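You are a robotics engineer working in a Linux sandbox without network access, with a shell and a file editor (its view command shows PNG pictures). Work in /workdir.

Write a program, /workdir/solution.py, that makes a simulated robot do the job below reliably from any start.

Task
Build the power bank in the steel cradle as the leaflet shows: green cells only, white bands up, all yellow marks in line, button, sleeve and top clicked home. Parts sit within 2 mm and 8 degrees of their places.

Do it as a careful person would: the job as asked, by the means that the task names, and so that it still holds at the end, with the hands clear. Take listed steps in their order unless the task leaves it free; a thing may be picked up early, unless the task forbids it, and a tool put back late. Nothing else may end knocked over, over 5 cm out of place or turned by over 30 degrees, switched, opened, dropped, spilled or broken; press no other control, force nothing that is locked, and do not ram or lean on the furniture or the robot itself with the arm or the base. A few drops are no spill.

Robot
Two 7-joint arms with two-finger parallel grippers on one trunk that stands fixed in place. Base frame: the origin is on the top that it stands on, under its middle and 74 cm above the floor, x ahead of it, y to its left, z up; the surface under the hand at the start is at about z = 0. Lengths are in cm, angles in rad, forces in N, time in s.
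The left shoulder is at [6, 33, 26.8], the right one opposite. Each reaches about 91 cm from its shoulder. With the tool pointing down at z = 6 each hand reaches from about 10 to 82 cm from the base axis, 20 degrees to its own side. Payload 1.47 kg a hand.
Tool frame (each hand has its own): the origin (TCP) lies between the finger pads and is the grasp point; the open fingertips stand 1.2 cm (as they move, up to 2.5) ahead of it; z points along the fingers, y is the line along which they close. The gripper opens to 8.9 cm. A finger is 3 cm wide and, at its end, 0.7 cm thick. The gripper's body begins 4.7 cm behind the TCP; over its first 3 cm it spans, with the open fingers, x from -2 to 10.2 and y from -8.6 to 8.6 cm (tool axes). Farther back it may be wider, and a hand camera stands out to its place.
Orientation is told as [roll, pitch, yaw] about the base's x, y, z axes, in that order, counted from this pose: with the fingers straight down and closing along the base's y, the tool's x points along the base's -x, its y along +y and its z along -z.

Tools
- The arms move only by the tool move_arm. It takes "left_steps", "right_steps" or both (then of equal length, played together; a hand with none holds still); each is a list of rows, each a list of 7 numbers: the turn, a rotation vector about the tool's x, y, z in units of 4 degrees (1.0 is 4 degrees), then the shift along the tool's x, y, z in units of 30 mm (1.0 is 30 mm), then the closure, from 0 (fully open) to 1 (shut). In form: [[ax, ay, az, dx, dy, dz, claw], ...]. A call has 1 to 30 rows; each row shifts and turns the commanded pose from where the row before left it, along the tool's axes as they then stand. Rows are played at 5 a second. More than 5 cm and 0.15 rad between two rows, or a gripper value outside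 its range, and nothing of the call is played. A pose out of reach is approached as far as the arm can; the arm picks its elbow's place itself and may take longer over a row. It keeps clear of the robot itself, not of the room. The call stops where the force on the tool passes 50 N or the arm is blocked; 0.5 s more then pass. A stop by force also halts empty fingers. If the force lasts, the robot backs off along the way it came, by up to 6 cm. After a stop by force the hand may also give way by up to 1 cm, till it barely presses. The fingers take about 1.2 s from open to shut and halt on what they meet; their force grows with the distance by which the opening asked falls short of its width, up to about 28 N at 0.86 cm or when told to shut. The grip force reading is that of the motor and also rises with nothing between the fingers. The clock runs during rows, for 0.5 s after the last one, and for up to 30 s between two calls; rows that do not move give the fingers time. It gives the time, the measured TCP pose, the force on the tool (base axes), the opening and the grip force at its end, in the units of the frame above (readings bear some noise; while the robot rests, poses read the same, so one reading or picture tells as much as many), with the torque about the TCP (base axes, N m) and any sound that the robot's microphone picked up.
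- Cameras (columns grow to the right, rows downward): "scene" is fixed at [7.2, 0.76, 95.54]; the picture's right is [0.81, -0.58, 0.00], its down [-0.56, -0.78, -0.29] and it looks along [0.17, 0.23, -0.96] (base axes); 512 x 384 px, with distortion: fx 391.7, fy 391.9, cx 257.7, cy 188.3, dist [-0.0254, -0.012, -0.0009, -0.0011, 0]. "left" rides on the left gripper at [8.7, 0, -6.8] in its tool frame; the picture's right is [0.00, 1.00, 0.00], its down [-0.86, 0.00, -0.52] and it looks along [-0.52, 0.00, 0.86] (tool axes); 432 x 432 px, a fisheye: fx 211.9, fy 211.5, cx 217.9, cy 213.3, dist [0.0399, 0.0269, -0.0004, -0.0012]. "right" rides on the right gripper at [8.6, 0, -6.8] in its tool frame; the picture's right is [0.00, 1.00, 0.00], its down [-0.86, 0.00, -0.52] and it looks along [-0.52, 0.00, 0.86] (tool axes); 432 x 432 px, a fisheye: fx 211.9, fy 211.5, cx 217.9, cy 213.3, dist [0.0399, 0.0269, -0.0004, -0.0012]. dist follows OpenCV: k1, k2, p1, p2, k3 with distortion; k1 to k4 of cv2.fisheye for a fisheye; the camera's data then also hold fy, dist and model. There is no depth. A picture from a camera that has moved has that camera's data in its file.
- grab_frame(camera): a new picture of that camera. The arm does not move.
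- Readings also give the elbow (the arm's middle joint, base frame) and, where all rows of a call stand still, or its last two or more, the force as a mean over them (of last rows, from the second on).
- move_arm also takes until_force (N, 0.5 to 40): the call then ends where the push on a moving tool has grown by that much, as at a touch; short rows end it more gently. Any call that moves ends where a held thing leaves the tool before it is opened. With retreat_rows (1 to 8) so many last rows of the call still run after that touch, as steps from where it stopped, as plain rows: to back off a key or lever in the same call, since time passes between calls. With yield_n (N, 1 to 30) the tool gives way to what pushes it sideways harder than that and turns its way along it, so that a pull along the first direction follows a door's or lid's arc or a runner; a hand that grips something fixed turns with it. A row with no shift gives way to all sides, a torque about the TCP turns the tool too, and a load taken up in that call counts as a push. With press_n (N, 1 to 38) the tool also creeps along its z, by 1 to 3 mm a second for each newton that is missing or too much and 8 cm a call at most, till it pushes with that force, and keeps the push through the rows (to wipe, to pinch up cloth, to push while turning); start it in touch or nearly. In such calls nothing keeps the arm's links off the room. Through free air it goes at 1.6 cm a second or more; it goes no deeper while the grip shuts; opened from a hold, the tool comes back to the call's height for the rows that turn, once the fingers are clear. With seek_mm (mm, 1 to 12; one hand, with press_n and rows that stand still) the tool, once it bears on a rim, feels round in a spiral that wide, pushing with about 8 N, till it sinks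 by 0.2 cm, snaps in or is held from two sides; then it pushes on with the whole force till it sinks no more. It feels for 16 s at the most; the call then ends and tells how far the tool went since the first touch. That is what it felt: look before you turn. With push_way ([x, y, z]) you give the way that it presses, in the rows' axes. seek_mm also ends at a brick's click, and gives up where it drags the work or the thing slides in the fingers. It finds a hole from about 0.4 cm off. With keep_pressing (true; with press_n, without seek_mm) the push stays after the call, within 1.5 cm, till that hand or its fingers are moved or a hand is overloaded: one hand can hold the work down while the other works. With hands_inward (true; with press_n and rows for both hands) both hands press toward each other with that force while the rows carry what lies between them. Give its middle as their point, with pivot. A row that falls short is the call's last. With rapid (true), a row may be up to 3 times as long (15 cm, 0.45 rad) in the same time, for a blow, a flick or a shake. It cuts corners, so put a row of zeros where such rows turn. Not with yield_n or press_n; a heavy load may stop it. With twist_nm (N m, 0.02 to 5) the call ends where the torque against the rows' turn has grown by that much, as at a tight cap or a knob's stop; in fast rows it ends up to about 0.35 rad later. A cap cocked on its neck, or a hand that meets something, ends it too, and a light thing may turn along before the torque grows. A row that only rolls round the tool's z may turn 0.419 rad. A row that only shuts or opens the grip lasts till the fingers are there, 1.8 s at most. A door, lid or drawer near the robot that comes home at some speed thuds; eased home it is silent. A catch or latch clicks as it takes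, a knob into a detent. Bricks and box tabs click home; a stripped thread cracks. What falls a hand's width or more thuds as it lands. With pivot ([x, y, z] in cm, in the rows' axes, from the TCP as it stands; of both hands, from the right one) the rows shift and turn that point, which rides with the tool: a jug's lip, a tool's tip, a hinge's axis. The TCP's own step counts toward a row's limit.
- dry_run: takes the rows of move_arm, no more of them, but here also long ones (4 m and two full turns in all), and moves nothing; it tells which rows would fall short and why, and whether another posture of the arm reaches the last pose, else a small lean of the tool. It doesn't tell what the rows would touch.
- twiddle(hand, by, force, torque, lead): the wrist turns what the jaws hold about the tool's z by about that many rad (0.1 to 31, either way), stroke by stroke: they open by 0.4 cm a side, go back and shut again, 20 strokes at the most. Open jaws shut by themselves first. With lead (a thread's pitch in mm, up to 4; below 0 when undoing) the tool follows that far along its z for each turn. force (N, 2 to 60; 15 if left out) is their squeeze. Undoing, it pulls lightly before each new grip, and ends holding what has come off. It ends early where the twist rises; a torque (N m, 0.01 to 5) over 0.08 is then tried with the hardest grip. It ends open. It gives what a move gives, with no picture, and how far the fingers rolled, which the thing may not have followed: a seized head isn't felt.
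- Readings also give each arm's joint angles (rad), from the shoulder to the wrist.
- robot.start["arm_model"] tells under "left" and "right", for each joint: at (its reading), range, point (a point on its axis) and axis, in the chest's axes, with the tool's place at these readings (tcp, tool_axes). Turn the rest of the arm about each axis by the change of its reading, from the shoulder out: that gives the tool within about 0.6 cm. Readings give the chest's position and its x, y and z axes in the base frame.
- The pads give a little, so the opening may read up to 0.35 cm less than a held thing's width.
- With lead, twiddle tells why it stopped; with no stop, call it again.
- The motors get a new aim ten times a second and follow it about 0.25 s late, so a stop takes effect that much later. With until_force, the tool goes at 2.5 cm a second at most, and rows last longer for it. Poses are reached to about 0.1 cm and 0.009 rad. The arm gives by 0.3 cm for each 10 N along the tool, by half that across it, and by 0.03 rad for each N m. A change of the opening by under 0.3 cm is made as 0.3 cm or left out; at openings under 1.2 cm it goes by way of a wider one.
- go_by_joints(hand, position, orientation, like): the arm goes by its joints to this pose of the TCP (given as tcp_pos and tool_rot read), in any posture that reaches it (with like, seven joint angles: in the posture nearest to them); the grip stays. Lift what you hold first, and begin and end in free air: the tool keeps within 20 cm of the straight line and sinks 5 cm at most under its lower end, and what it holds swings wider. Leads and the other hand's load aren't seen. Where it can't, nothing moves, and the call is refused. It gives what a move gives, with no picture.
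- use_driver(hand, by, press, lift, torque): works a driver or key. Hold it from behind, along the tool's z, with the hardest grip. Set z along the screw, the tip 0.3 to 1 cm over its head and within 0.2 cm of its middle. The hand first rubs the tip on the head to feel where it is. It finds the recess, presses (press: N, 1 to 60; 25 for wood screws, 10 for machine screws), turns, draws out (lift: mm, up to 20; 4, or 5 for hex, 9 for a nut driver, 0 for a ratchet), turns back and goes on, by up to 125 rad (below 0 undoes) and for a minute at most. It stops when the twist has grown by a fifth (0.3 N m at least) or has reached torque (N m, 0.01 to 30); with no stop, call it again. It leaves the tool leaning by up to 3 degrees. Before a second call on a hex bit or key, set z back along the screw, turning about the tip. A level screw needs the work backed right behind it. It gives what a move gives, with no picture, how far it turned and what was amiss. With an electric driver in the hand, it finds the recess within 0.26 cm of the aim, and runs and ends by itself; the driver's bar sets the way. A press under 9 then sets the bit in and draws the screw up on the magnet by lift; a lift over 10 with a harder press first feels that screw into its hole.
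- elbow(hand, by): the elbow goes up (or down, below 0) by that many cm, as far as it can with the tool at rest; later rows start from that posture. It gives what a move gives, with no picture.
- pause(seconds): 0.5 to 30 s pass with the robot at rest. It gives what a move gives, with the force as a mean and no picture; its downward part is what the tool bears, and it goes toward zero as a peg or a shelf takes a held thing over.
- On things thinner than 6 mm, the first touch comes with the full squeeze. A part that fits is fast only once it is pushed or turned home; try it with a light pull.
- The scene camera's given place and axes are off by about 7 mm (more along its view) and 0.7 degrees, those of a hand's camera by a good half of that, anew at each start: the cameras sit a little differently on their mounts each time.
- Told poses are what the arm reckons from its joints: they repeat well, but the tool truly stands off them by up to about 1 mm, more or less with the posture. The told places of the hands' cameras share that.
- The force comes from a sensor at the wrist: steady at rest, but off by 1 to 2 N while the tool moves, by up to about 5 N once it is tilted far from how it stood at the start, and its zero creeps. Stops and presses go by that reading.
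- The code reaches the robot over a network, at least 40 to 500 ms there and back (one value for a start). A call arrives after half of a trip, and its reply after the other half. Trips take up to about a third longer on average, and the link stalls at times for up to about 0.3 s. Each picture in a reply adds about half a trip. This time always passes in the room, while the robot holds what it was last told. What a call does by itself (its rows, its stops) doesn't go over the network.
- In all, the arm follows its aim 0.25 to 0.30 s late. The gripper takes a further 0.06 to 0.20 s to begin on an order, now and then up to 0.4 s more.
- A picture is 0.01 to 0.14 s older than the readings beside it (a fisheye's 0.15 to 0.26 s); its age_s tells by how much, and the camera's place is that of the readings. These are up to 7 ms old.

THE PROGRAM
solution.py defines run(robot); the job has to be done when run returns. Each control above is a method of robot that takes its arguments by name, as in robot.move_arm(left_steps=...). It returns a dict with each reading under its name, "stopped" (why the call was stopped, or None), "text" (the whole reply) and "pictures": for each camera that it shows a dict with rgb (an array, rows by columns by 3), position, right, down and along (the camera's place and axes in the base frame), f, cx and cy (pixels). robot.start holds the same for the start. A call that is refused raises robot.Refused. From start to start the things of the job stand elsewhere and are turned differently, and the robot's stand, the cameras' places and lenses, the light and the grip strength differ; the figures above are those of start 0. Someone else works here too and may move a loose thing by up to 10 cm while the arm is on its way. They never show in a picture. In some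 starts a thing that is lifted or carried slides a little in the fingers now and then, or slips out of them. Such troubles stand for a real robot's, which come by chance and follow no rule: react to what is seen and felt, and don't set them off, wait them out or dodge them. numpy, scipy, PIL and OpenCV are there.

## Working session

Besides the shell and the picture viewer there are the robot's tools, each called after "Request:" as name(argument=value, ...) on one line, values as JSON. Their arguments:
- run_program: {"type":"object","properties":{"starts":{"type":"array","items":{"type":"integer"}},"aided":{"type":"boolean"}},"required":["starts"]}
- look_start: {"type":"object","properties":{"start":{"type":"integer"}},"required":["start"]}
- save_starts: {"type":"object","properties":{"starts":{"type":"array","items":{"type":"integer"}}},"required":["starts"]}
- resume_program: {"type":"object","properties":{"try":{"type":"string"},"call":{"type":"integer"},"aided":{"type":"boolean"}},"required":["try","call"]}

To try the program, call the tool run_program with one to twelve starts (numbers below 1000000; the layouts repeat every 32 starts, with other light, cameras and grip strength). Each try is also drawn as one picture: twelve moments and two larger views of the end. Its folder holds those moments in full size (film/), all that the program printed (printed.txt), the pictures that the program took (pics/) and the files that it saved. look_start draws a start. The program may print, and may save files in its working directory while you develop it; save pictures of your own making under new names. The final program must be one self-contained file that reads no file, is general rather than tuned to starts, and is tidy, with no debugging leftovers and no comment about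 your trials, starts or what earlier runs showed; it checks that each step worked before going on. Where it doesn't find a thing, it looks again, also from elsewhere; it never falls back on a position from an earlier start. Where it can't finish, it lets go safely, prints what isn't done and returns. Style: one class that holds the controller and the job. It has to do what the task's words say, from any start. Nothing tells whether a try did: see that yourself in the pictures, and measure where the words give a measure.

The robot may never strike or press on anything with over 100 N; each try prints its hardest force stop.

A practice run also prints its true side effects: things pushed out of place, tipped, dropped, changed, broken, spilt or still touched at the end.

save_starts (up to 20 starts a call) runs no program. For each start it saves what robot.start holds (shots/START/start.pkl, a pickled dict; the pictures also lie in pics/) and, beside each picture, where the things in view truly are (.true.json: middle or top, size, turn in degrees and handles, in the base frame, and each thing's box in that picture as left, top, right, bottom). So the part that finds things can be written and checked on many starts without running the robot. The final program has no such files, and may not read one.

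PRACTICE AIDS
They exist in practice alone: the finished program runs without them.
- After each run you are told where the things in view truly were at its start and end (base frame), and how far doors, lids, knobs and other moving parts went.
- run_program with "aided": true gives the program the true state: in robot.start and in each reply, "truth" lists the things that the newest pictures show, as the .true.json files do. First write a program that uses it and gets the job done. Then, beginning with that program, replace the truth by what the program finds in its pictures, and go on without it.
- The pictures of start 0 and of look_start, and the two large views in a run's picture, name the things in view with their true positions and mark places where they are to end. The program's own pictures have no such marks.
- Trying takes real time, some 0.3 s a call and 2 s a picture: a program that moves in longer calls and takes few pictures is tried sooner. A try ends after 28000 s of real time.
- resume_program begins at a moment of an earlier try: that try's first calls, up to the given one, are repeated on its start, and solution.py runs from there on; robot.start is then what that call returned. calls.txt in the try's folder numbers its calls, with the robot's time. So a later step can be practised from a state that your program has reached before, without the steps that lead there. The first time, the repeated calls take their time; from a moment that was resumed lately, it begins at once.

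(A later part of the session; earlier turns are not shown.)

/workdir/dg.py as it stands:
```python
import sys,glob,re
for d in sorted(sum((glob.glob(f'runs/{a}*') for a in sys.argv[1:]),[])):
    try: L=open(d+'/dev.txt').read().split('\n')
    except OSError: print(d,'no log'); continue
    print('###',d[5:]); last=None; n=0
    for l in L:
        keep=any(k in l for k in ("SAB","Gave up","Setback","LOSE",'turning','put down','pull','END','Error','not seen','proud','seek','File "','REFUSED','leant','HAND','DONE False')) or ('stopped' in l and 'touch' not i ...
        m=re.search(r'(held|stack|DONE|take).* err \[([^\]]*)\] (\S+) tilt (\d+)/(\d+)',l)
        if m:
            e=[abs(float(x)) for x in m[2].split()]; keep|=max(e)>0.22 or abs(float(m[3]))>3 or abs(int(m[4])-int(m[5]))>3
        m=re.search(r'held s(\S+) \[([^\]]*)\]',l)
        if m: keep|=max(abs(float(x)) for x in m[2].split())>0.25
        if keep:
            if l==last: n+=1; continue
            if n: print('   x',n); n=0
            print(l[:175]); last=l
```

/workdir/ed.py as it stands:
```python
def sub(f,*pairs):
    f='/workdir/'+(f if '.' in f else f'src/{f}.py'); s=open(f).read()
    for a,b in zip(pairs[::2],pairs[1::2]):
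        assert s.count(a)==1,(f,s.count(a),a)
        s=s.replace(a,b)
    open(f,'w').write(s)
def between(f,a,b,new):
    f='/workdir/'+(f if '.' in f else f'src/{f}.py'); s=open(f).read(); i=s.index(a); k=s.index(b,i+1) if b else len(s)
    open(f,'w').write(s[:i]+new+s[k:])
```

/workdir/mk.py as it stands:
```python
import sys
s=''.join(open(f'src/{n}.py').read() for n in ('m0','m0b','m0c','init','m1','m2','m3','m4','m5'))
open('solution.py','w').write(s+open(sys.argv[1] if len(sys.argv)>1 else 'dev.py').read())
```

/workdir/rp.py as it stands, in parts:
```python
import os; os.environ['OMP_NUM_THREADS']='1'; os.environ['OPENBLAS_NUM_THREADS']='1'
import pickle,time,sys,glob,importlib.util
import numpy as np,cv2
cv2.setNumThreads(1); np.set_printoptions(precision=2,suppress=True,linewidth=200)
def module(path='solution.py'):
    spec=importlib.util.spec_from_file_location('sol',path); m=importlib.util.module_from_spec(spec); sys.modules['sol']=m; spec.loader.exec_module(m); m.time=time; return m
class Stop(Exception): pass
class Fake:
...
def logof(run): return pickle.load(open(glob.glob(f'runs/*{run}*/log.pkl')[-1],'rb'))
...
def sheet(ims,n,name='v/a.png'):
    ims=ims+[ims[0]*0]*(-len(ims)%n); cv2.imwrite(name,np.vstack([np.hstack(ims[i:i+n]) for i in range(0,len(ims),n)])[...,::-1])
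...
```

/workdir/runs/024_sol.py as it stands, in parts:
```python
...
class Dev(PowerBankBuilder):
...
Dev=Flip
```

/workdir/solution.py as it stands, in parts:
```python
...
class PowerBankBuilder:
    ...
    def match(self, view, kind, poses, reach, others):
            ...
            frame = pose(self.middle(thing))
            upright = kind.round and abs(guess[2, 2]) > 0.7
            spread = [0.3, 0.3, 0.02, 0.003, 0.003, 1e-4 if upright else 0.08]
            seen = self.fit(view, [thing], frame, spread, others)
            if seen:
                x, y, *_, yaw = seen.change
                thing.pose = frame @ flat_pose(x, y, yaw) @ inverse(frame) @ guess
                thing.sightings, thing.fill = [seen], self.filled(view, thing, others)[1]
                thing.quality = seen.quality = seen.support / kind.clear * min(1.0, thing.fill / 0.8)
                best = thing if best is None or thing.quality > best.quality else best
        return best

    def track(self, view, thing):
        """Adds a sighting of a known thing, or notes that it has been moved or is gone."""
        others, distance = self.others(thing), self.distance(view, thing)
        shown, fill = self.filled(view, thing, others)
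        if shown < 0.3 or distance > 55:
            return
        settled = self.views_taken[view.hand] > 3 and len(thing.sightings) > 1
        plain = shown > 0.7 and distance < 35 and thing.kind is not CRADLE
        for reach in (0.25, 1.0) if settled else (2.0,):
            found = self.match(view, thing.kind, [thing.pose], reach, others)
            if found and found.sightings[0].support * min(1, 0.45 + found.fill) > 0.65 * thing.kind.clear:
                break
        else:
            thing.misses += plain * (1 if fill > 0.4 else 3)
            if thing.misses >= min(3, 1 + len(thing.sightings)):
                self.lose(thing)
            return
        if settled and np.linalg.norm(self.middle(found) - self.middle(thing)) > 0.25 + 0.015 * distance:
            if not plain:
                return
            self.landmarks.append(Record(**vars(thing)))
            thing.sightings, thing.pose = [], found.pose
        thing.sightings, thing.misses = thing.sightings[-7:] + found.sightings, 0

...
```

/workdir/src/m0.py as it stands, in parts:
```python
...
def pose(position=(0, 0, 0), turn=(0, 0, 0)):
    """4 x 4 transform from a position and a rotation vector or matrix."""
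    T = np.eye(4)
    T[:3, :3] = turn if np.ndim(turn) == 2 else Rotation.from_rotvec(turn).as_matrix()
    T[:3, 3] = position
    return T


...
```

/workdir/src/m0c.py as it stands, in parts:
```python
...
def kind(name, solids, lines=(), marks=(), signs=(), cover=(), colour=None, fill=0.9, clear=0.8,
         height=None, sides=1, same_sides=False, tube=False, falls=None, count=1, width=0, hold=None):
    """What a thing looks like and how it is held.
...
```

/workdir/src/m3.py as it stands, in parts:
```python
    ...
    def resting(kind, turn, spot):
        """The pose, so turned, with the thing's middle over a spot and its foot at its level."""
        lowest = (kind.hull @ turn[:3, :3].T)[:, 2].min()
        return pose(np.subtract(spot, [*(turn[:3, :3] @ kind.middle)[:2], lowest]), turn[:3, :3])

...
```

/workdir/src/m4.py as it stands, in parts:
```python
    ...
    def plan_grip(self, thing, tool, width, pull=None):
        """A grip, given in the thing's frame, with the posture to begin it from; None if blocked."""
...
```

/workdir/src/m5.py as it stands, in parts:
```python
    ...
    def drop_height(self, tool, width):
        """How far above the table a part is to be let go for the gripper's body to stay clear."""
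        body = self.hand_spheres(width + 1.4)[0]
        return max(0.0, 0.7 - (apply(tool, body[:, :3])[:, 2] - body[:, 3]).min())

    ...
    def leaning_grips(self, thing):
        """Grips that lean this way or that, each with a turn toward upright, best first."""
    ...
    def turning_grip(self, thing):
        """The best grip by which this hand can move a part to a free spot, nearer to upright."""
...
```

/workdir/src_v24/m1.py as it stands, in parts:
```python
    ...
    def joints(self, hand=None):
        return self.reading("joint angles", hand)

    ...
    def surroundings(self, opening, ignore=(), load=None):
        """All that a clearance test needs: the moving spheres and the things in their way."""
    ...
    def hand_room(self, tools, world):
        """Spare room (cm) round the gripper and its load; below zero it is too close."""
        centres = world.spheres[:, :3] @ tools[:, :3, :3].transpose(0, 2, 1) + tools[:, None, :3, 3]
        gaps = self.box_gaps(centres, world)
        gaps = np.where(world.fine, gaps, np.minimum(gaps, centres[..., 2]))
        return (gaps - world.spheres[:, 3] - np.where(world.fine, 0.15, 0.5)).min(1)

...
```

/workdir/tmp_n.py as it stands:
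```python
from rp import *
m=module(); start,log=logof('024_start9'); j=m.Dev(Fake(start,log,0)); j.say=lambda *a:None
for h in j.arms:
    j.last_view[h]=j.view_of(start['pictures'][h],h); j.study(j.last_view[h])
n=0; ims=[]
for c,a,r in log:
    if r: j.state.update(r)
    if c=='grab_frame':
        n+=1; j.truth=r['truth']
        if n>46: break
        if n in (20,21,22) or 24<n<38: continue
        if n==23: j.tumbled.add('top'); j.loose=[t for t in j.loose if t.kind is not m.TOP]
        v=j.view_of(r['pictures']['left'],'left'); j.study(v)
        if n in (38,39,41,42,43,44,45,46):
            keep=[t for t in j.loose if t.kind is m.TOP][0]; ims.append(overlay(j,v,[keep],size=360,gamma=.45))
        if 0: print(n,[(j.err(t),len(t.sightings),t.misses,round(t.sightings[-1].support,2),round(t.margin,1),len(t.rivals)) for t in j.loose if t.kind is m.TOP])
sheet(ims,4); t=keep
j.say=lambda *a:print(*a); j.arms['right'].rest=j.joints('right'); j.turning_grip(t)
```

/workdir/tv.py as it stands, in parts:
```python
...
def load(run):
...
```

View /workdir/v/a.png

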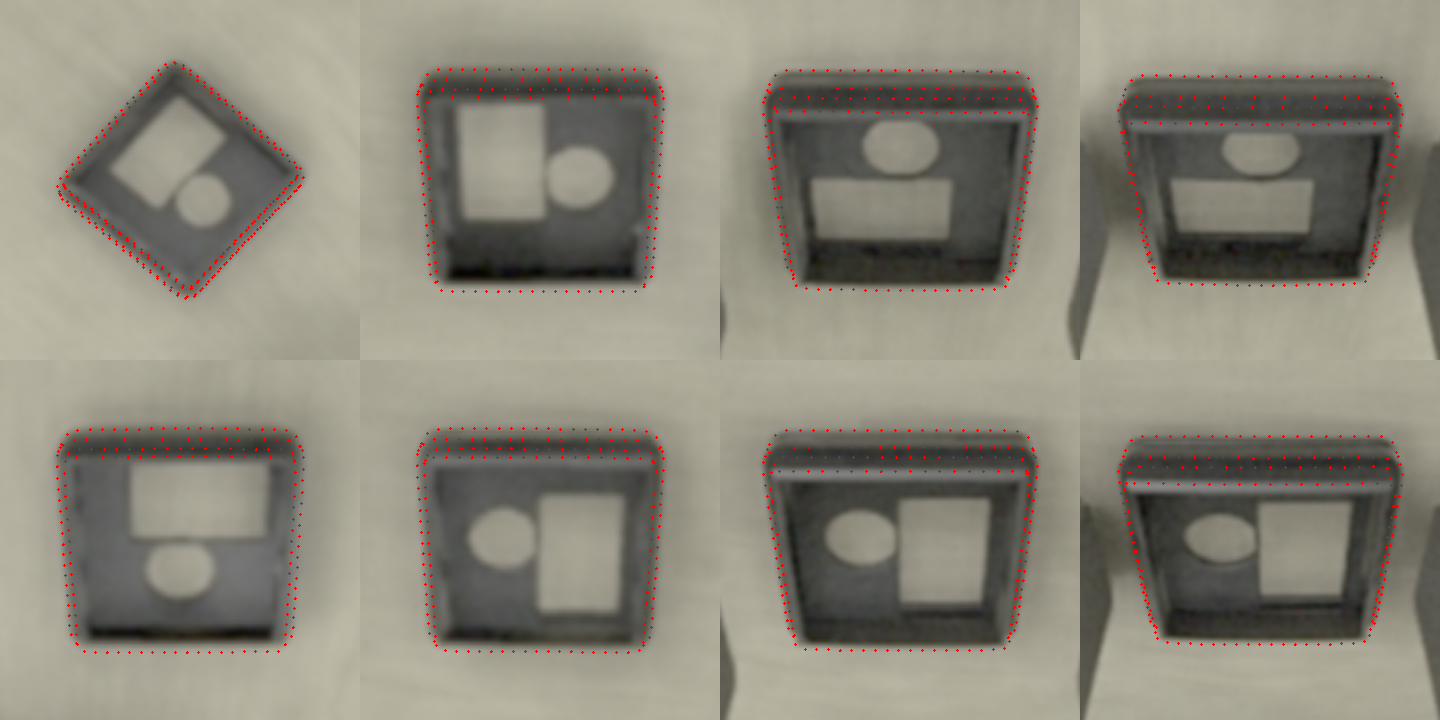

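```bash
cd /workdir && python3 - <<'E'
s=open('/workdir/tmp_n.py').read()
s=s[:s.index("sheet(ims,4)")]+'''
import pickle
for t in j.loose+j.stack+j.landmarks: t.sightings=[None]*len(t.sightings)
pickle.dump(dict(state={k:v for k,v in j.state.items() if k!='pictures'},loose=[(t.kind.name,t.pose) for t in j.loose],stack=j.stack[0].pose,fix=[(t.kind.name,t.pose) for t in j.fixtures],patches=j.patches,unseen=j.unseen),open('st.pkl','wb'))
'''
open('/workdir/tmp_n.py','w').write(s)
E
python3 tmp_n.py; cat > tmp_o.py <<'E'
from rp import *
m=module(); start,log=logof('024_start9'); j=m.Dev(Fake(start,log,0)); del log
d=pickle.load(open('st.pkl','rb')); K={k.name:k for k in m.PARTS+[m.BENCH,m.LEAFLET]}
j.state.update(d['state']); j.loose=[m.Record(kind=K[n],pose=T,sightings=[0,0]) for n,T in d['loose']]; j.fixtures=[m.Record(kind=K[n],pose=T) for n,T in d['fix']]
j.stack=[m.Record(kind=m.CRADLE,pose=d['stack'],seat=np.eye(4))]; j.patches=d['patches']; j.unseen=d['unseen']; j.arms['right'].rest=j.joints('right')
t=[t for t in j.loose if t.kind is m.TOP][0]; print(t.pose)
for o in j.leaning_grips(t)[:14]:
    T=t.pose@o.tool; put=j.resting(t.kind,o.stand,(0,0,0))@o.tool
    g=j.plan_grip(t,o.tool,o.width)
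    print('w%.1f turn %.2f lean %.0f->%.0f drop %.2f'%(o.worth,o.turn,np.degrees(np.arcsin(T[2,0])),np.degrees(np.arcsin(put[2,0])),j.drop_height(put,o.width)),g and round(g.room,1), 'hand',j.hand_room(T[None],j.surroundings(o.width+1.4,ignore=[t])))
j.turning_grip(t)
E
python3 tmp_o.py
```

```text
[[-0.76  0.65  0.   50.36]
 [ 0.65  0.76 -0.   54.94]
 [-0.    0.   -1.    1.08]
 [ 0.    0.    0.    1.  ]]
w6.6 turn -1.92 lean 70->-40 drop 0.11 None hand [1.2]
w6.6 turn -1.92 lean 70->-40 drop 0.11 None hand [-1.67]
w6.6 turn -1.92 lean 70->-40 drop 0.11 None hand [-2.91]
w6.6 turn -1.92 lean 70->-40 drop 0.11 None hand [-1.51]
w6.6 turn -2.09 lean 70->-50 drop 1.49 None hand [-0.2]
w6.6 turn -2.09 lean 70->-50 drop 1.49 None hand [-1.74]
w6.6 turn -2.09 lean 70->-50 drop 1.49 None hand [-2.1]
w6.6 turn -2.09 lean 70->-50 drop 1.49 None hand [-0.61]
w6.4 turn -1.92 lean 65->-45 drop 1.35 None hand [1.55]
w6.4 turn -1.92 lean 65->-45 drop 1.35 None hand [-0.97]
w6.4 turn -1.92 lean 65->-45 drop 1.35 None hand [-2.77]
w6.4 turn -1.92 lean 65->-45 drop 1.35 None hand [-1.36]
w6.4 turn -2.09 lean 70->-50 drop 2.54 None hand [-1.34]
w6.4 turn -2.09 lean 70->-50 drop 2.54 None hand [0.96]
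[0 t521 p0]   turning left top err [ 5.02 -2.24 -0.07] -30.7 tilt 180/0 lean 0 -> 0 w 5.0 worth 1.2 room 4.0 q5 -0.0 cpu 5.1
```

```bash
cd /workdir && python3 - <<'E'
from ed import *
sub('m3','''                thing.quality = seen.quality = seen.support / kind.clear * min(1.0, thing.fill / 0.8)
''','''                thing.support = seen.support / kind.clear / (0.8 if guess[2, 2] < -0.5 else 1.0)
                thing.quality = seen.quality = thing.support * min(1.0, thing.fill / 0.8)
''','''found.sightings[0].support * min(1, 0.45 + found.fill) > 0.65 * thing.kind.clear:''','''found.support * min(1, 0.45 + found.fill) > 0.65:''')
E
python3 mk.py && cp solution.py runs/025_sol.py
```

```text
(no output)
```

Request:
run_program(starts=[2016,2018,2022,2034,2036,2046], aided=true)

```text
start 2016: the program ran to its end; ended at 1219 s after 497 calls; force stops 0; side effects: none; picture: runs/025_start2016/film.png
truly, at the start (base frame, cm): black cell shell middle [23.2, 45.0, 1.8], turned 160.0 degrees; green cell middle [31.9, 18.5, 3.3], turned -103.0 degrees; green cell middle [12.8, 8.4, 3.3], turned 173.0 degrees; green cell middle [45.5, 5.2, 3.3], turned 73.0 degrees; green cell middle [21.5, 20.6, 3.3], turned -174.0 degrees; white contact cap middle [26.5, 16.5, 0.8], turned -95.0 degrees; blue charge board middle [21.5, 30.0, 0.8], turned -176.0 degrees; orange button middle [34.1, 44.2, 0.6], turned -165.0 degrees; teal sleeve middle [14.5, 20.6, 2.7], turned 66.0 degrees; black top cap middle [41.9, 23.7, 0.6], turned -91.0 degrees; steel cradle middle [32.6, 27.0, 1.2], turned -90.0 degrees; rusty cell middle [33.4, 9.0, 3.8], turned -90.0 degrees; yellow test plug middle [34.1, 2.6, 0.6], turned -90.0 degrees; wooden cell stand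 middle [29.1, 9.0, 1.1], turned -90.0 degrees; yellow test plug middle [34.1, -8.6, 0.6], turned -90.0 degrees; bench meter middle [46.1, -13.5, 4.0], turned -90.0 degrees
truly, at the end (base frame, cm): black cell shell middle [32.6, 27.0, 3.4], turned -90.0 degrees; blue charge board middle [32.6, 27.0, 9.4], turned -90.0 degrees; orange button middle [31.8, 27.0, 9.8], turned 132.0 degrees; teal sleeve middle [32.6, 27.0, 6.9], turned 0.0 degrees; black top cap middle [32.6, 27.0, 9.7], turned -90.0 degrees
stack 11 setbacks 0

start 2018: the program ran to its end; ended at 890 s after 407 calls; force stops 0; side effects: none; picture: runs/025_start2018/film.png
truly, at the start (base frame, cm): black cell shell middle [15.5, 22.7, 1.8], turned 28.0 degrees; green cell middle [35.7, 35.5, 3.3], turned 7.0 degrees; green cell middle [25.0, 43.7, 3.3], turned 0.0 degrees; green cell middle [42.3, 43.8, 3.3], turned 121.0 degrees; green cell middle [23.2, 18.4, 3.3], turned -70.0 degrees; white contact cap middle [32.6, 16.2, 0.8], turned -173.0 degrees; blue charge board middle [32.1, 47.0, 0.8], turned 44.0 degrees; orange button middle [38.7, 43.1, 0.6], turned -84.0 degrees; teal sleeve middle [22.3, 34.8, 2.7], turned -107.0 degrees; black top cap middle [3.3, 12.5, 0.6], turned -59.0 degrees; rusty cell middle [33.4, 9.0, 3.8], turned -90.0 degrees; yellow test plug middle [34.1, 2.6, 0.6], turned -90.0 degrees; power bank leaflet middle [57.5, 27.0, 13.3], turned -90.0 degrees; wooden cell stand middle [29.1, 9.0, 1.1], turned -90.0 degrees; bench meter middle [46.1, -13.5, 4.0], turned -90.0 degrees; yellow test plug middle [34.1, -8.6, 0.6], turned -90.0 degrees
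truly, at the end (base frame, cm): black cell shell middle [32.6, 27.0, 3.4], turned -90.0 degrees; blue charge board middle [32.7, 27.0, 9.4], turned -90.0 degrees; orange button middle [31.9, 27.1, 9.8], turned -174.0 degrees; teal sleeve middle [32.6, 27.0, 6.9], turned 0.0 degrees; black top cap middle [32.6, 27.0, 9.7], turned -90.0 degrees
stack 11 setbacks 0

start 2022: the program ran to its end; ended at 918 s after 420 calls; force stops 0; side effects: none; picture: runs/025_start2022/film.png
truly, at the start (base frame, cm): black cell shell middle [36.5, 59.4, 1.8], turned -22.0 degrees; green cell middle [39.6, 38.7, 3.3], turned 134.0 degrees; green cell middle [25.5, 20.1, 3.3], turned 113.0 degrees; green cell middle [42.3, 50.5, 3.3], turned -77.0 degrees; green cell middle [41.1, 19.6, 3.3], turned 54.0 degrees; white contact cap middle [20.5, 59.1, 0.8], turned 169.0 degrees; blue charge board middle [12.7, 52.3, 0.8], turned 99.0 degrees; orange button middle [20.1, 35.0, 0.6], turned -10.0 degrees; teal sleeve middle [25.7, 69.8, 2.7], turned -103.0 degrees; black top cap middle [18.2, 44.0, 0.6], turned -115.0 degrees; bench meter middle [46.1, 6.5, 4.0], turned -90.0 degrees; wiring chart middle [62.0, -7.0, 14.0], turned -90.0 degrees; bench supply middle [46.1, -7.0, 4.0], turned -90.0 degrees; blue test plug middle [34.1, 6.6, 0.6], turned -90.0 degrees; yellow test plug middle [34.1, 11.4, 0.6], turned -90.0 degrees; blue test plug middle [34.1, -4.6, 0.6], turned -90.0 degrees
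truly, at the end (base frame, cm): black cell shell middle [32.6, 47.0, 3.4], turned -91.0 degrees; blue charge board middle [32.6, 47.0, 9.4], turned -91.0 degrees; orange button middle [31.8, 47.0, 9.8], turned 140.0 degrees; teal sleeve middle [32.6, 47.0, 6.9], turned -91.0 degrees; black top cap middle [32.6, 47.0, 9.7], turned -91.0 degrees
stack 11 setbacks 0

start 2034: the program ran to its end; ended at 1127 s after 492 calls; force stops 0; side effects: none; picture: runs/025_start2034/film.png
truly, at the start (base frame, cm): black cell shell middle [8.4, 46.6, 1.8], turned 18.0 degrees; green cell middle [2.0, 23.7, 3.3], turned -129.0 degrees; green cell middle [19.6, 40.9, 3.3], turned -2.0 degrees; green cell middle [42.7, 23.0, 3.3], turned 71.0 degrees; green cell middle [19.6, 7.9, 3.3], turned 109.0 degrees; white contact cap middle [22.6, 35.4, 0.8], turned 118.0 degrees; blue charge board middle [25.1, 50.1, 0.8], turned -23.0 degrees; orange button middle [24.9, 42.2, 0.6], turned 113.0 degrees; teal sleeve middle [21.6, 27.5, 2.7], turned -152.0 degrees; black top cap middle [38.9, 47.1, 0.6], turned 89.0 degrees; bench meter middle [46.1, -3.5, 4.0], turned -90.0 degrees; rusty cell middle [33.4, 19.0, 3.8], turned -90.0 degrees; yellow test plug middle [34.1, 1.4, 0.6], turned -90.0 degrees; yellow test plug middle [34.1, 12.6, 0.6], turned -90.0 degrees; blue test plug middle [34.1, -3.4, 0.6], turned -90.0 degrees; bench supply middle [46.1, -17.0, 4.0], turned -90.0 degrees
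truly, at the end (base frame, cm): black cell shell middle [32.6, 37.0, 3.4], turned -90.0 degrees; white contact cap middle [32.5, 37.1, 8.5], turned -90.0 degrees; blue charge board middle [32.5, 37.1, 9.4], turned -90.0 degrees; orange button middle [31.7, 37.1, 9.8], turned -126.0 degrees; teal sleeve middle [32.6, 37.0, 6.9], turned 180.0 degrees; black top cap middle [32.6, 37.0, 9.7], turned -90.0 degrees; rusty cell middle [33.4, 19.0, 3.8], turned -90.0 degrees; phone tester middle [46.1, -30.5, 4.7], turned -90.0 degrees
stack 11 setbacks 1

start 2036: the program ran to its end; ended at 1198 s after 519 calls; force stops 0; side effects: none; picture: runs/025_start2036/film.png
truly, at the start (base frame, cm): black cell shell middle [10.1, 58.5, 1.8], turned 62.0 degrees; green cell middle [38.0, 40.2, 3.3], turned 26.0 degrees; green cell middle [39.8, 35.4, 3.3], turned 30.0 degrees; green cell middle [16.8, 31.3, 3.3], turned -7.0 degrees; green cell middle [39.5, 27.6, 3.3], turned -125.0 degrees; white contact cap middle [16.7, 48.9, 0.8], turned -108.0 degrees; blue charge board middle [26.0, 54.0, 0.8], turned -31.0 degrees; orange button middle [4.8, 40.7, 0.6], turned 145.0 degrees; teal sleeve middle [31.1, 32.1, 2.7], turned 60.0 degrees; black top cap middle [16.7, 37.6, 0.6], turned -25.0 degrees; bench meter middle [41.1, 1.5, 4.0], turned -90.0 degrees; bench supply middle [41.1, -12.0, 4.0], turned -90.0 degrees; wiring chart middle [57.0, -12.0, 14.0], turned -90.0 degrees; blue test plug middle [29.1, 1.6, 0.6], turned -90.0 degrees; yellow test plug middle [29.1, 6.4, 0.6], turned -90.0 degrees; blue test plug middle [29.1, -9.6, 0.6], turned -90.0 degrees
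truly, at the end (base frame, cm): black cell shell middle [27.7, 42.0, 3.4], turned -90.0 degrees; blue charge board middle [27.7, 41.9, 9.4], turned -90.0 degrees; orange button middle [26.9, 41.9, 9.8], turned -28.0 degrees; teal sleeve middle [27.7, 42.0, 6.9], turned 90.0 degrees; black top cap middle [27.7, 42.0, 9.7], turned -90.0 degrees; phone tester middle [41.1, -25.5, 4.7], turned -90.0 degrees; rusty cell middle [28.4, 24.0, 3.8], turned -90.0 degrees
stack 11 setbacks 0

start 2046: the program ran to its end; ended at 1869 s after 501 calls; force stops 0; side effects: none; picture: runs/025_start2046/film.png
truly, at the start (base frame, cm): black cell shell middle [27.0, 17.6, 1.8], turned -83.0 degrees; green cell middle [33.9, 33.4, 3.3], turned 122.0 degrees; green cell middle [17.2, 15.5, 3.3], turned 63.0 degrees; green cell middle [13.9, 22.7, 3.3], turned -31.0 degrees; green cell middle [21.7, -4.3, 3.3], turned 22.0 degrees; white contact cap middle [1.9, 22.6, 0.8], turned -142.0 degrees; blue charge board middle [26.4, 48.1, 0.8], turned 38.0 degrees; orange button middle [33.6, 2.3, 0.6], turned -48.0 degrees; teal sleeve middle [23.4, 39.8, 2.7], turned -4.0 degrees; black top cap middle [31.8, 40.1, 0.6], turned -62.0 degrees; bench meter middle [36.1, -13.5, 4.0], turned -90.0 degrees; power bank leaflet middle [47.6, 28.9, 13.3], turned -89.0 degrees; rusty cell middle [23.4, 9.0, 3.8], turned -90.0 degrees; yellow test plug middle [24.1, 2.6, 0.6], turned -90.0 degrees; steel cradle middle [22.6, 27.0, 1.2], turned -90.0 degrees; wiring chart middle [52.0, -27.0, 14.0], turned -90.0 degrees
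truly, at the end (base frame, cm): black cell shell middle [22.6, 27.0, 3.4], turned -90.0 degrees; green cell middle [21.6, 28.0, 5.2], turned 53.0 degrees; green cell middle [23.6, 28.0, 5.2], turned 77.0 degrees; green cell middle [23.6, 25.8, 5.2], turned -17.0 degrees; green cell middle [21.4, 26.0, 5.2], turned -140.0 degrees; white contact cap middle [-9.6, 35.4, 0.8], turned 107.0 degrees; blue charge board middle [26.4, 48.1, 0.8], turned 38.0 degrees; orange button middle [33.6, 2.3, 0.6], turned -48.0 degrees; teal sleeve middle [23.4, 39.8, 2.7], turned -4.0 degrees; black top cap middle [31.8, 40.1, 0.6], turned -62.0 degrees; steel cradle middle [22.6, 27.0, 1.2], turned -90.0 degrees; wooden cell stand middle [19.1, 9.0, 1.1], turned -90.0 degrees; wiring chart middle [52.0, -27.0, 14.0], turned -90.0 degrees; rusty cell middle [23.4, 9.0, 3.8], turned -90.0 degrees; phone tester middle [36.1, -40.5, 4.7], turned -90.0 degrees; bench supply middle [36.1, -27.0, 4.0], turned -90.0 degrees
stack 6 setbacks 40
```

```bash
cd /workdir && python3 dg.py 025_ 2>&1 | cut -c1-190 | awk '!(seen[$0]++ > 2)' | head -130
```

```text
runs/025_sol.py no log
### 025_start2016
[2 t15 p0] HAND left
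[25 t90 p7]   turning left shell err [ 0.1   0.14 -0.  ] 0.4 tilt 0/0 lean 20 -> 20 w 5.0 worth 1.2 room 3.4 q5 -0.1 cpu 17.1
[47 t167 p11] LOSE shell [-11.97   6.81   1.77] 0 shell err [ 6.21 16.31 -0.03] -60.2 tilt 0/0
[49 t168 p12]   put down [-11.48   6.89  11.15] [(array([-12.07,   6.8 ,   1.8 ]), 0)]
[107 t308 p23] LOSE cell [ 8.46 -0.68  3.25] 8 cell err [ 0.02  0.13 -0.05] 0.0 tilt 0/0
[201 t565 p43] REFUSED go_by_joints it found no way there; nothing moved [ 1.27  0.35 -1.    2.19 -1.64 -0.65 -1.98] [ 1.08  0.16 -0.73  2.35 -1.28 -0.26 -1.75]
[203 t568 p43] REFUSED go_by_joints it found no way there; nothing moved [ 1.06  0.16 -0.7   2.35 -1.27 -0.26 -1.76] [ 0.85 -0.19 -0.33  2.59 -0.76  0.12 -1.53]
[290 t753 p60] HAND right
[324 t827 p69]   held s0.73 [-0.01  0.01  0.04] [ 0.02  0.14 -0.07] board err [-0.23  0.03 -0.03] -0.3 tilt 0/1
[335 t860 p70] HAND left
[356 t898 p75]   stack [-0.24 -0.69] moved [-0.1   0.04] board err [-0.25  0.13 -0.09] -0.2 tilt 0/0
[360 t908 p76]   stack [-0.28 -0.72] moved [-0.01 -0.01] board err [-0.26  0.12 -0.09] -0.6 tilt 0/0
[371 t934 p77]   DONE False button err [-0.2   0.08 -0.05] 0.0 tilt 0/0 sup 0.15 [ 0.    0.   -0.04 -0.   -0.   -0.  ] fill 1.00 0.71
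[426 t1065 p85]   turning left top err [ 0.18  0.09 -0.05] -0.5 tilt 0/0 lean 10 -> 10 w 5.0 worth 0.9 room 2.4 q5 0.2 cpu 9.7
[448 t1126 p89] LOSE top [-14.93   3.93   0.55] 0 top err [-18.25  -5.28  -0.04] 29.5 tilt 0/0
[450 t1128 p90]   put down [-15.1    4.06  11.12] [(array([-14.9 ,   3.88,   0.59]), 0)]
[495 t1219 p98] HAND right
[495 t1219 p98] END 11 cpu 407 MB 883 mount [0.16 0.18 0.61]
### 025_start2018
[2 t13 p0] HAND left
[354 t784 p69] HAND right
[407 t890 p79] HAND left
[407 t890 p79] END 11 cpu 286 MB 854 mount [0.02 0.06 0.1 ]
### 025_start2022
[5 t18 p1] HAND left
[291 t637 p60]   turning left sleeve err [ 0.02  0.01 -0.  ] -0.6 tilt 0/0 lean -10 -> -10 w 5.0 worth 0.7 room 2.1 q5 -0.1 cpu 18.2
[316 t716 p64] LOSE sleeve [-13.12  -5.51   2.77] 0 sleeve err [9.73 1.45 0.05] 0.2 tilt 0/0
[318 t717 p65]   put down [-12.8   -5.64  11.09] [(array([-13.15,  -5.54,   2.71]), 0)]
[386 t865 p77] REFUSED go_by_joints it found no way there; nothing moved [ 0.44 -0.5  -0.69  2.83  1.89 -0.64 -1.1 ] [ 0.28 -0.23 -0.49  2.83  1.34 -0.31 -0.5 ]
[388 t868 p77] REFUSED go_by_joints it found no way there; nothing moved [ 0.23 -0.23 -0.44  2.83  1.35 -0.3  -0.5 ] [-0.08 -0.36 -0.27  2.79  0.66  0.28  0.29]
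[418 t918 p80] HAND right
[418 t918 p80] END 11 cpu 322 MB 857 mount [-0.15 -0.26 -0.81]
### 025_start2034
[2 t12 p0] HAND left
[63 t184 p10] REFUSED go_by_joints it found no way there; nothing moved [-0.11 -0.46 -0.3   2.93  1.98 -0.51 -1.41] [-0.23 -0.31 -0.19  2.86  1.39 -0.17 -1.12]
[65 t187 p10] REFUSED go_by_joints it found no way there; nothing moved [-0.21 -0.31 -0.2   2.87  1.38 -0.18 -1.11] [-0.22 -0.28  0.06  2.79  0.63  0.33 -0.44]
[105 t278 p17] REFUSED go_by_joints it found no way there; nothing moved [ 0.51 -0.66 -0.63  2.81  1.93 -0.66 -2.03] [ 0.28 -0.48 -0.53  2.86  1.29 -0.16 -1.9 ]
[190 t461 p34]   turning left cell err [ 0.05 -0.05 -0.05] 0.0 tilt 0/0 lean -30 -> -30 w 1.8 worth -1.0 room 0.7 q5 0.2 cpu 35.6
[190 t461 p34]   turning right cell err [ 0.05 -0.05 -0.05] 0.0 tilt 0/0 lean -30 -> -30 w 1.8 worth -1.7 room 0.7 q5 -1.5 cpu 39.0
[219 t552 p38] LOSE cell [8.99 9.15 3.21] 0 cell err [ 8.07  8.09 -2.  ] 0.0 tilt 0/0
[221 t553 p39]   put down [10.65  9.1  11.7 ] [(array([9.05, 9.22, 3.31]), 0), (array([0.92, 1.06, 5.21]), 0), (array([ 1.01, -1.04,  5.21]), 0), (array([-1.18,  1.17,  5.21])
[256 t632 p47]   turning left cap err [ 0.03 -0.09 -0.  ] -0.6 tilt 0/0 lean 10 -> 10 w 4.45 worth -0.6 room 1.5 q5 2.5 cpu 31.5
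[256 t632 p47]   turning right cap err [ 0.03 -0.09 -0.  ] -0.6 tilt 0/0 lean 30 -> 30 w 4.45 worth -0.8 room 0.8 q5 0.5 cpu 10.9
[278 t715 p51] REFUSED go_by_joints it found no way there; nothing moved [ 0.34 -0.19 -0.36  2.78  1.59 -0.33 -0.84] [ 0.19 -0.33 -0.32  2.88  0.84  0.16 -1.18]
[308 t768 p57] LOSE board [-13.07  -7.42   0.75] 8 board err [ 0.07 -0.05 -0.05] -0.5 tilt 0/0
Setback: the board is not where it was.
[387 t926 p73]   stack [ 0.11 -0.79] moved [ 0.08 -0.06] board err [ 0.35 -0.04 -0.1 ] 0.8 tilt 0/0
[387 t926 p73]   DONE False button err [ 0.36 -0.02 -0.05] 0.0 tilt 0/0 sup 0.28 [ 0.   -0.01 -0.03 -0.01 -0.   -0.  ] fill 1.00 0.76
[488 t1127 p88] HAND right
[488 t1127 p88] END 11 cpu 497 MB 856 mount [0.21 0.2  0.76]
### 025_start2036
[1 t9 p0] HAND left
[37 t101 p9] LOSE cell [ 1.81 10.43  3.25] 3 cell err [-0.11  0.11 -0.05] 0.0 tilt 0/0
[125 t305 p28]   turning left cell err [-0.04  0.12 -0.05] 0.0 tilt 0/0 lean -30 -> -30 w 1.8 worth 0.2 room 0.9 q5 0.3 cpu 34.4
[150 t394 p32] LOSE cell [-18.6    6.3    3.29] 0 cell err [-19.62   5.4   -1.92] 0.0 tilt 0/0
[152 t395 p33]   put down [-17.83   6.14  11.72] [(array([ 1.02, -1.1 ,  5.2 ]), 0), (array([1.02, 0.9 , 5.2 ]), 0), (array([-18.57,   6.22,   3.3 ]), 0), (array([14.43, 11.8 
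[241 t596 p52] REFUSED go_by_joints it found no way there; nothing moved [ 0.29 -0.5  -0.8   2.78  1.88 -0.65 -1.24] [ 0.11 -0.23 -0.58  2.82  1.37 -0.31 -0.68]
[243 t598 p52] REFUSED go_by_joints it found no way there; nothing moved [ 0.06 -0.22 -0.54  2.83  1.33 -0.3  -0.64] [-0.2  -0.49 -0.23  2.9   0.74  0.3   0.2 ]
[294 t678 p62]   turning left button err [ 0.02  0.04 -0.05] 0.0 tilt 0/0 lean 65 -> 65 w 1.2 worth -10.7 room -0.6 q5 -0.4 cpu 26.9
[294 t678 p62]   turning NONE right button err [ 0.02  0.04 -0.05] 0.0 tilt 0/0 [  1.24 -22.88   0.55] cpu 19.5
[294 t678 p62] == pull left button err [ 0.02  0.04 -0.05] 0.0 tilt 0/0 [  1.24 -22.88   0.55] cost 5.4 room -0.3 [-4.62  1.91  0.  ]
[304 t730 p63] LOSE button [  1.18 -22.9    0.55] 8 button err [-0.05  0.02 -0.05] 0.0 tilt 0/0
[307 t734 p64]   pulled [(array([ -0.49, -27.41,   0.6 ]), 0)]
[311 t746 p65]   turning left button err [-0.05  0.08 -0.05] 0.0 tilt 0/0 lean -10 -> -10 w 1.2 worth -0.5 room 1.3 q5 2.5 cpu 28.4
[311 t746 p65]   turning NONE right button err [-0.05  0.08 -0.05] 0.0 tilt 0/0 [ -0.54 -27.33   0.55] cpu 15.0
[336 t836 p69] REFUSED go_by_joints it found no way there; nothing moved [-0.39 -0.55 -0.36  2.97  1.53 -0.36 -1.78] [-0.44 -0.48 -0.27  2.89  0.93 -0.01 -1.77]
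[346 t855 p69] LOSE button [-12.63   3.43   0.61] 0 button err [-12.02  30.78   0.01] 0.0 tilt 0/0
[348 t856 p70]   put down [-11.83   3.62  11.56] [(array([-12.77,   3.35,   0.6 ]), 0)]
[414 t976 p84]   held s0.63 [-0.05  0.02  0.62] [-0.03 -0.6   0.28] sleeve err [-0.    0.06 -0.07] -0.4 tilt 1/1
[420 t994 p84]     move_arm {'press_n': 8, 'seek_mm': 3} tcp [-0.05 -0.01 10.59] foot 4.28 F [-0.6 -0.8  0.8] op 4.99 ['the left tool went since the first touch: [-0.19, 0.1, 
[435 t1020 p85]   turning left top err [-0.05  0.06 -0.05] 0.3 tilt 0/0 lean -10 -> -10 w 5.0 worth -1.8 room 0.3 q5 2.5 cpu 17.4
[435 t1020 p85]   turning right top err [-0.05  0.06 -0.05] 0.3 tilt 0/0 lean -20 -> -20 w 5.0 worth -3.9 room -0.1 q5 0.3 cpu 7.1
[457 t1092 p89] REFUSED go_by_joints it found no way there; nothing moved [ 0.22 -0.52 -0.71  2.83  1.65 -0.53 -1.31] [ 0.4  -0.36 -0.56  2.88  1.07 -0.12 -1.18]
[467 t1114 p89] LOSE top [-12.62   3.5    0.62] 0 top err [-17.07  14.37   0.02] -90.6 tilt 0/0
[469 t1116 p90]   put down [-11.96   5.09  11.12] [(array([-12.69,   3.5 ,   0.6 ]), 0)]
[515 t1198 p98] HAND right
[515 t1198 p98] END 11 cpu 653 MB 854 mount [ 0.43  0.26 -0.27]
### 025_start2046
[2 t16 p0] HAND left
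[56 t139 p10]   held s0.47 [-0.01  0.03  0.38] [-0.08  0.61 -0.03] shell err [-0.02  0.1  -0.01] 0.2 tilt 0/1
[133 t307 p23] LOSE cell [-0.48  4.09 15.46] 0 cell err [-1.6   3.21 10.26] 0.0 tilt 12/0
Setback: the cell slipped out of the fingers.
[199 t465 p32] HAND right
[244 t563 p42]   turning right cell err [ 0.03  0.13 -0.02] 0.0 tilt 90/90 lean 50 -> -40 w 1.8 worth 4.8 room 2.3 q5 1.8 cpu 3.8
[244 t563 p42]   turning left cell err [ 0.03  0.13 -0.02] 0.0 tilt 90/90 lean 50 -> -40 w 1.8 worth 4.5 room 1.9 q5 -0.5 cpu 6.7
[271 t636 p46] LOSE cell [8.57 9.73 3.42] 0 cell err [3.48 2.59 2.52] 0.0 tilt 0/90
[273 t637 p47]   put down [10.82  9.94 11.69] [(array([8.61, 9.73, 3.3 ]), 0), (array([-1.02,  0.86,  5.2 ]), 0), (array([1.18, 0.95, 5.2 ]), 0), (array([ 0.97, -1.25,  5.2 ])
[293 t680 p52] LOSE cell [8.59 9.71 9.83] 0 cell err [0.   0.03 6.53] 0.0 tilt 0/0
Setback: the cell slipped out of the fingers.
[303 t714 p55]   turning right cell err [ 0.    0.09 -0.02] 0.0 tilt 90/90 lean -20 -> 70 w 1.8 worth 6.2 room 3.6 q5 -0.3 cpu 3.0
[328 t772 p59] LOSE cell [ 13.94 -26.4    3.19] 0 cell err [ 12.98 -25.1   -2.  ] 0.0 tilt 0/0
[330 t774 p60]   put down [ 13.82 -24.25  11.04] [(array([ 13.98, -26.43,   3.3 ]), 0), (array([-1.04,  0.81,  5.2 ]), 0), (array([1.16, 0.9 , 5.2 ]), 0), (array([ 0.95, -1.3 
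[340 t808 p61] HAND left
[363 t854 p65] REFUSED go_by_joints it found no way there; nothing moved [ 2.21  0.33 -1.79  2.51 -1.6  -0.33 -0.98] [ 2.29  0.46 -1.84  2.22 -2.03 -0.97  0.01]
[381 t885 p68]   turning left cap err [-0.    0.14  0.  ] 0.3 tilt 0/0 lean 65 -> 65 w 4.45 worth -2.2 room 0.6 q5 -0.1 cpu 12.7
[381 t885 p68]   turning right cap err [-0.    0.14  0.  ] 0.3 tilt 0/0 lean -30 -> -30 w 4.45 worth -6.0 room -0.7 q5 -1.3 cpu 17.4
[413 t991 p72] LOSE cap [  4.23 -31.    12.11] 0 cap err [  0.21 -10.4   11.35] 130.9 tilt 84/0
Setback: the cap slipped out of the fingers.
[451 t1134 p76] LOSE cap [ -8.43 -25.22   0.45] 1 cap err [0.09 7.15 0.01] 88.8 tilt 0/0
[451 t1134 p76]   turning left cap err [0.05 0.03 0.01] 0.3 tilt 0/0 lean 10 -> 10 w 4.45 worth -2.9 room 0.0 q5 2.3 cpu 27.7
[451 t1134 p76]   turning NONE right cap err [0.05 0.03 0.01] 0.3 tilt 0/0 [ -8.48 -32.35   0.45] cpu 9.9
Setback: there is no free route for the arm.
[452 t1165 p76]   turning left cap err [0.05 0.03 0.01] 0.3 tilt 0/0 lean -10 -> -10 w 4.45 worth -3.0 room 0.0 q5 2.2 cpu 14.1
[452 t1165 p76]   turning NONE right cap err [0.05 0.03 0.01] 0.3 tilt 0/0 [ -8.48 -32.35   0.45] cpu 7.5
Setback: there is no free route for the arm.
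[453 t1196 p76]   turning left cap err [0.05 0.03 0.01] 0.3 tilt 0/0 lean 10 -> 10 w 4.45 worth -3.3 room -0.3 q5 2.5 cpu 21.5
[453 t1196 p76]   turning NONE right cap err [0.05 0.03 0.01] 0.3 tilt 0/0 [ -8.48 -32.35   0.45] cpu 8.1
Setback: there is no free route for the arm.
[454 t1227 p76]   turning left cap err [0.05 0.03 0.01] 0.3 tilt 0/0 lean 30 -> 30 w 4.45 worth -3.6 room -0.0 q5 0.2 cpu 19.9
[454 t1227 p76]   turning NONE right cap err [0.05 0.03 0.01] 0.3 tilt 0/0 [ -8.48 -32.35   0.45] cpu 8.6
[455 t1258 p76]   turning left cap err [0.05 0.03 0.01] 0.3 tilt 0/0 lean -30 -> -30 w 4.45 worth -3.8 room -0.0 q5 0.2 cpu 18.0
[455 t1258 p76]   turning NONE right cap err [0.05 0.03 0.01] 0.3 tilt 0/0 [ -8.48 -32.35   0.45] cpu 5.5
[456 t1289 p76]   turning left cap err [0.05 0.03 0.01] 0.3 tilt 0/0 lean 10 -> 10 w 4.45 worth -4.9 room 0.0 q5 2.4 cpu 16.3
[456 t1289 p76]   turning NONE right cap err [0.05 0.03 0.01] 0.3 tilt 0/0 [ -8.48 -32.35   0.45] cpu 4.9
[457 t1320 p76]   turning left cap err [0.05 0.03 0.01] 0.3 tilt 0/0 lean -10 -> -10 w 4.45 worth -5.0 room 0.0 q5 2.4 cpu 22.0
[457 t1320 p76]   turning NONE right cap err [0.05 0.03 0.01] 0.3 tilt 0/0 [ -8.48 -32.35   0.45] cpu 9.7
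[458 t1352 p76]   turning left cap err [0.05 0.03 0.01] 0.3 tilt 0/0 lean 10 -> 10 w 4.45 worth -5.1 room -0.5 q5 2.4 cpu 20.5
[458 t1352 p76]   turning NONE right cap err [0.05 0.03 0.01] 0.3 tilt 0/0 [ -8.48 -32.35   0.45] cpu 9.7
[459 t1382 p76]   turning left cap err [0.05 0.03 0.01] 0.3 tilt 0/0 lean 30 -> 30 w 4.45 worth -5.6 room -0.0 q5 -0.0 cpu 19.7
[459 t1382 p76]   turning NONE right cap err [0.05 0.03 0.01] 0.3 tilt 0/0 [ -8.48 -32.35   0.45] cpu 7.8
[460 t1414 p76]   turning left cap err [0.05 0.03 0.01] 0.3 tilt 0/0 lean -30 -> -30 w 4.45 worth -5.8 room -0.0 q5 0.0 cpu 27.3
[460 t1414 p76]   turning NONE right cap err [0.05 0.03 0.01] 0.3 tilt 0/0 [ -8.48 -32.35   0.45] cpu 11.2
[461 t1445 p76]   turning left cap err [0.05 0.03 0.01] 0.3 tilt 0/0 lean 10 -> 10 w 4.45 worth -6.9 room -0.6 q5 2.6 cpu 25.8
[461 t1445 p76]   turning NONE right cap err [0.05 0.03 0.01] 0.3 tilt 0/0 [ -8.48 -32.35   0.45] cpu 10.9
[462 t1476 p76]   turning left cap err [0.05 0.03 0.01] 0.3 tilt 0/0 lean 10 -> 10 w 4.45 worth -7.3 room -0.2 q5 2.5 cpu 24.4
[462 t1476 p76]   turning NONE right cap err [0.05 0.03 0.01] 0.3 tilt 0/0 [ -8.48 -32.35   0.45] cpu 11.4
[463 t1507 p76]   turning left cap err [0.05 0.03 0.01] 0.3 tilt 0/0 lean -20 -> -20 w 4.45 worth -7.9 room -0.1 q5 0.3 cpu 23.6
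[463 t1507 p76]   turning NONE right cap err [0.05 0.03 0.01] 0.3 tilt 0/0 [ -8.48 -32.35   0.45] cpu 11.2
```

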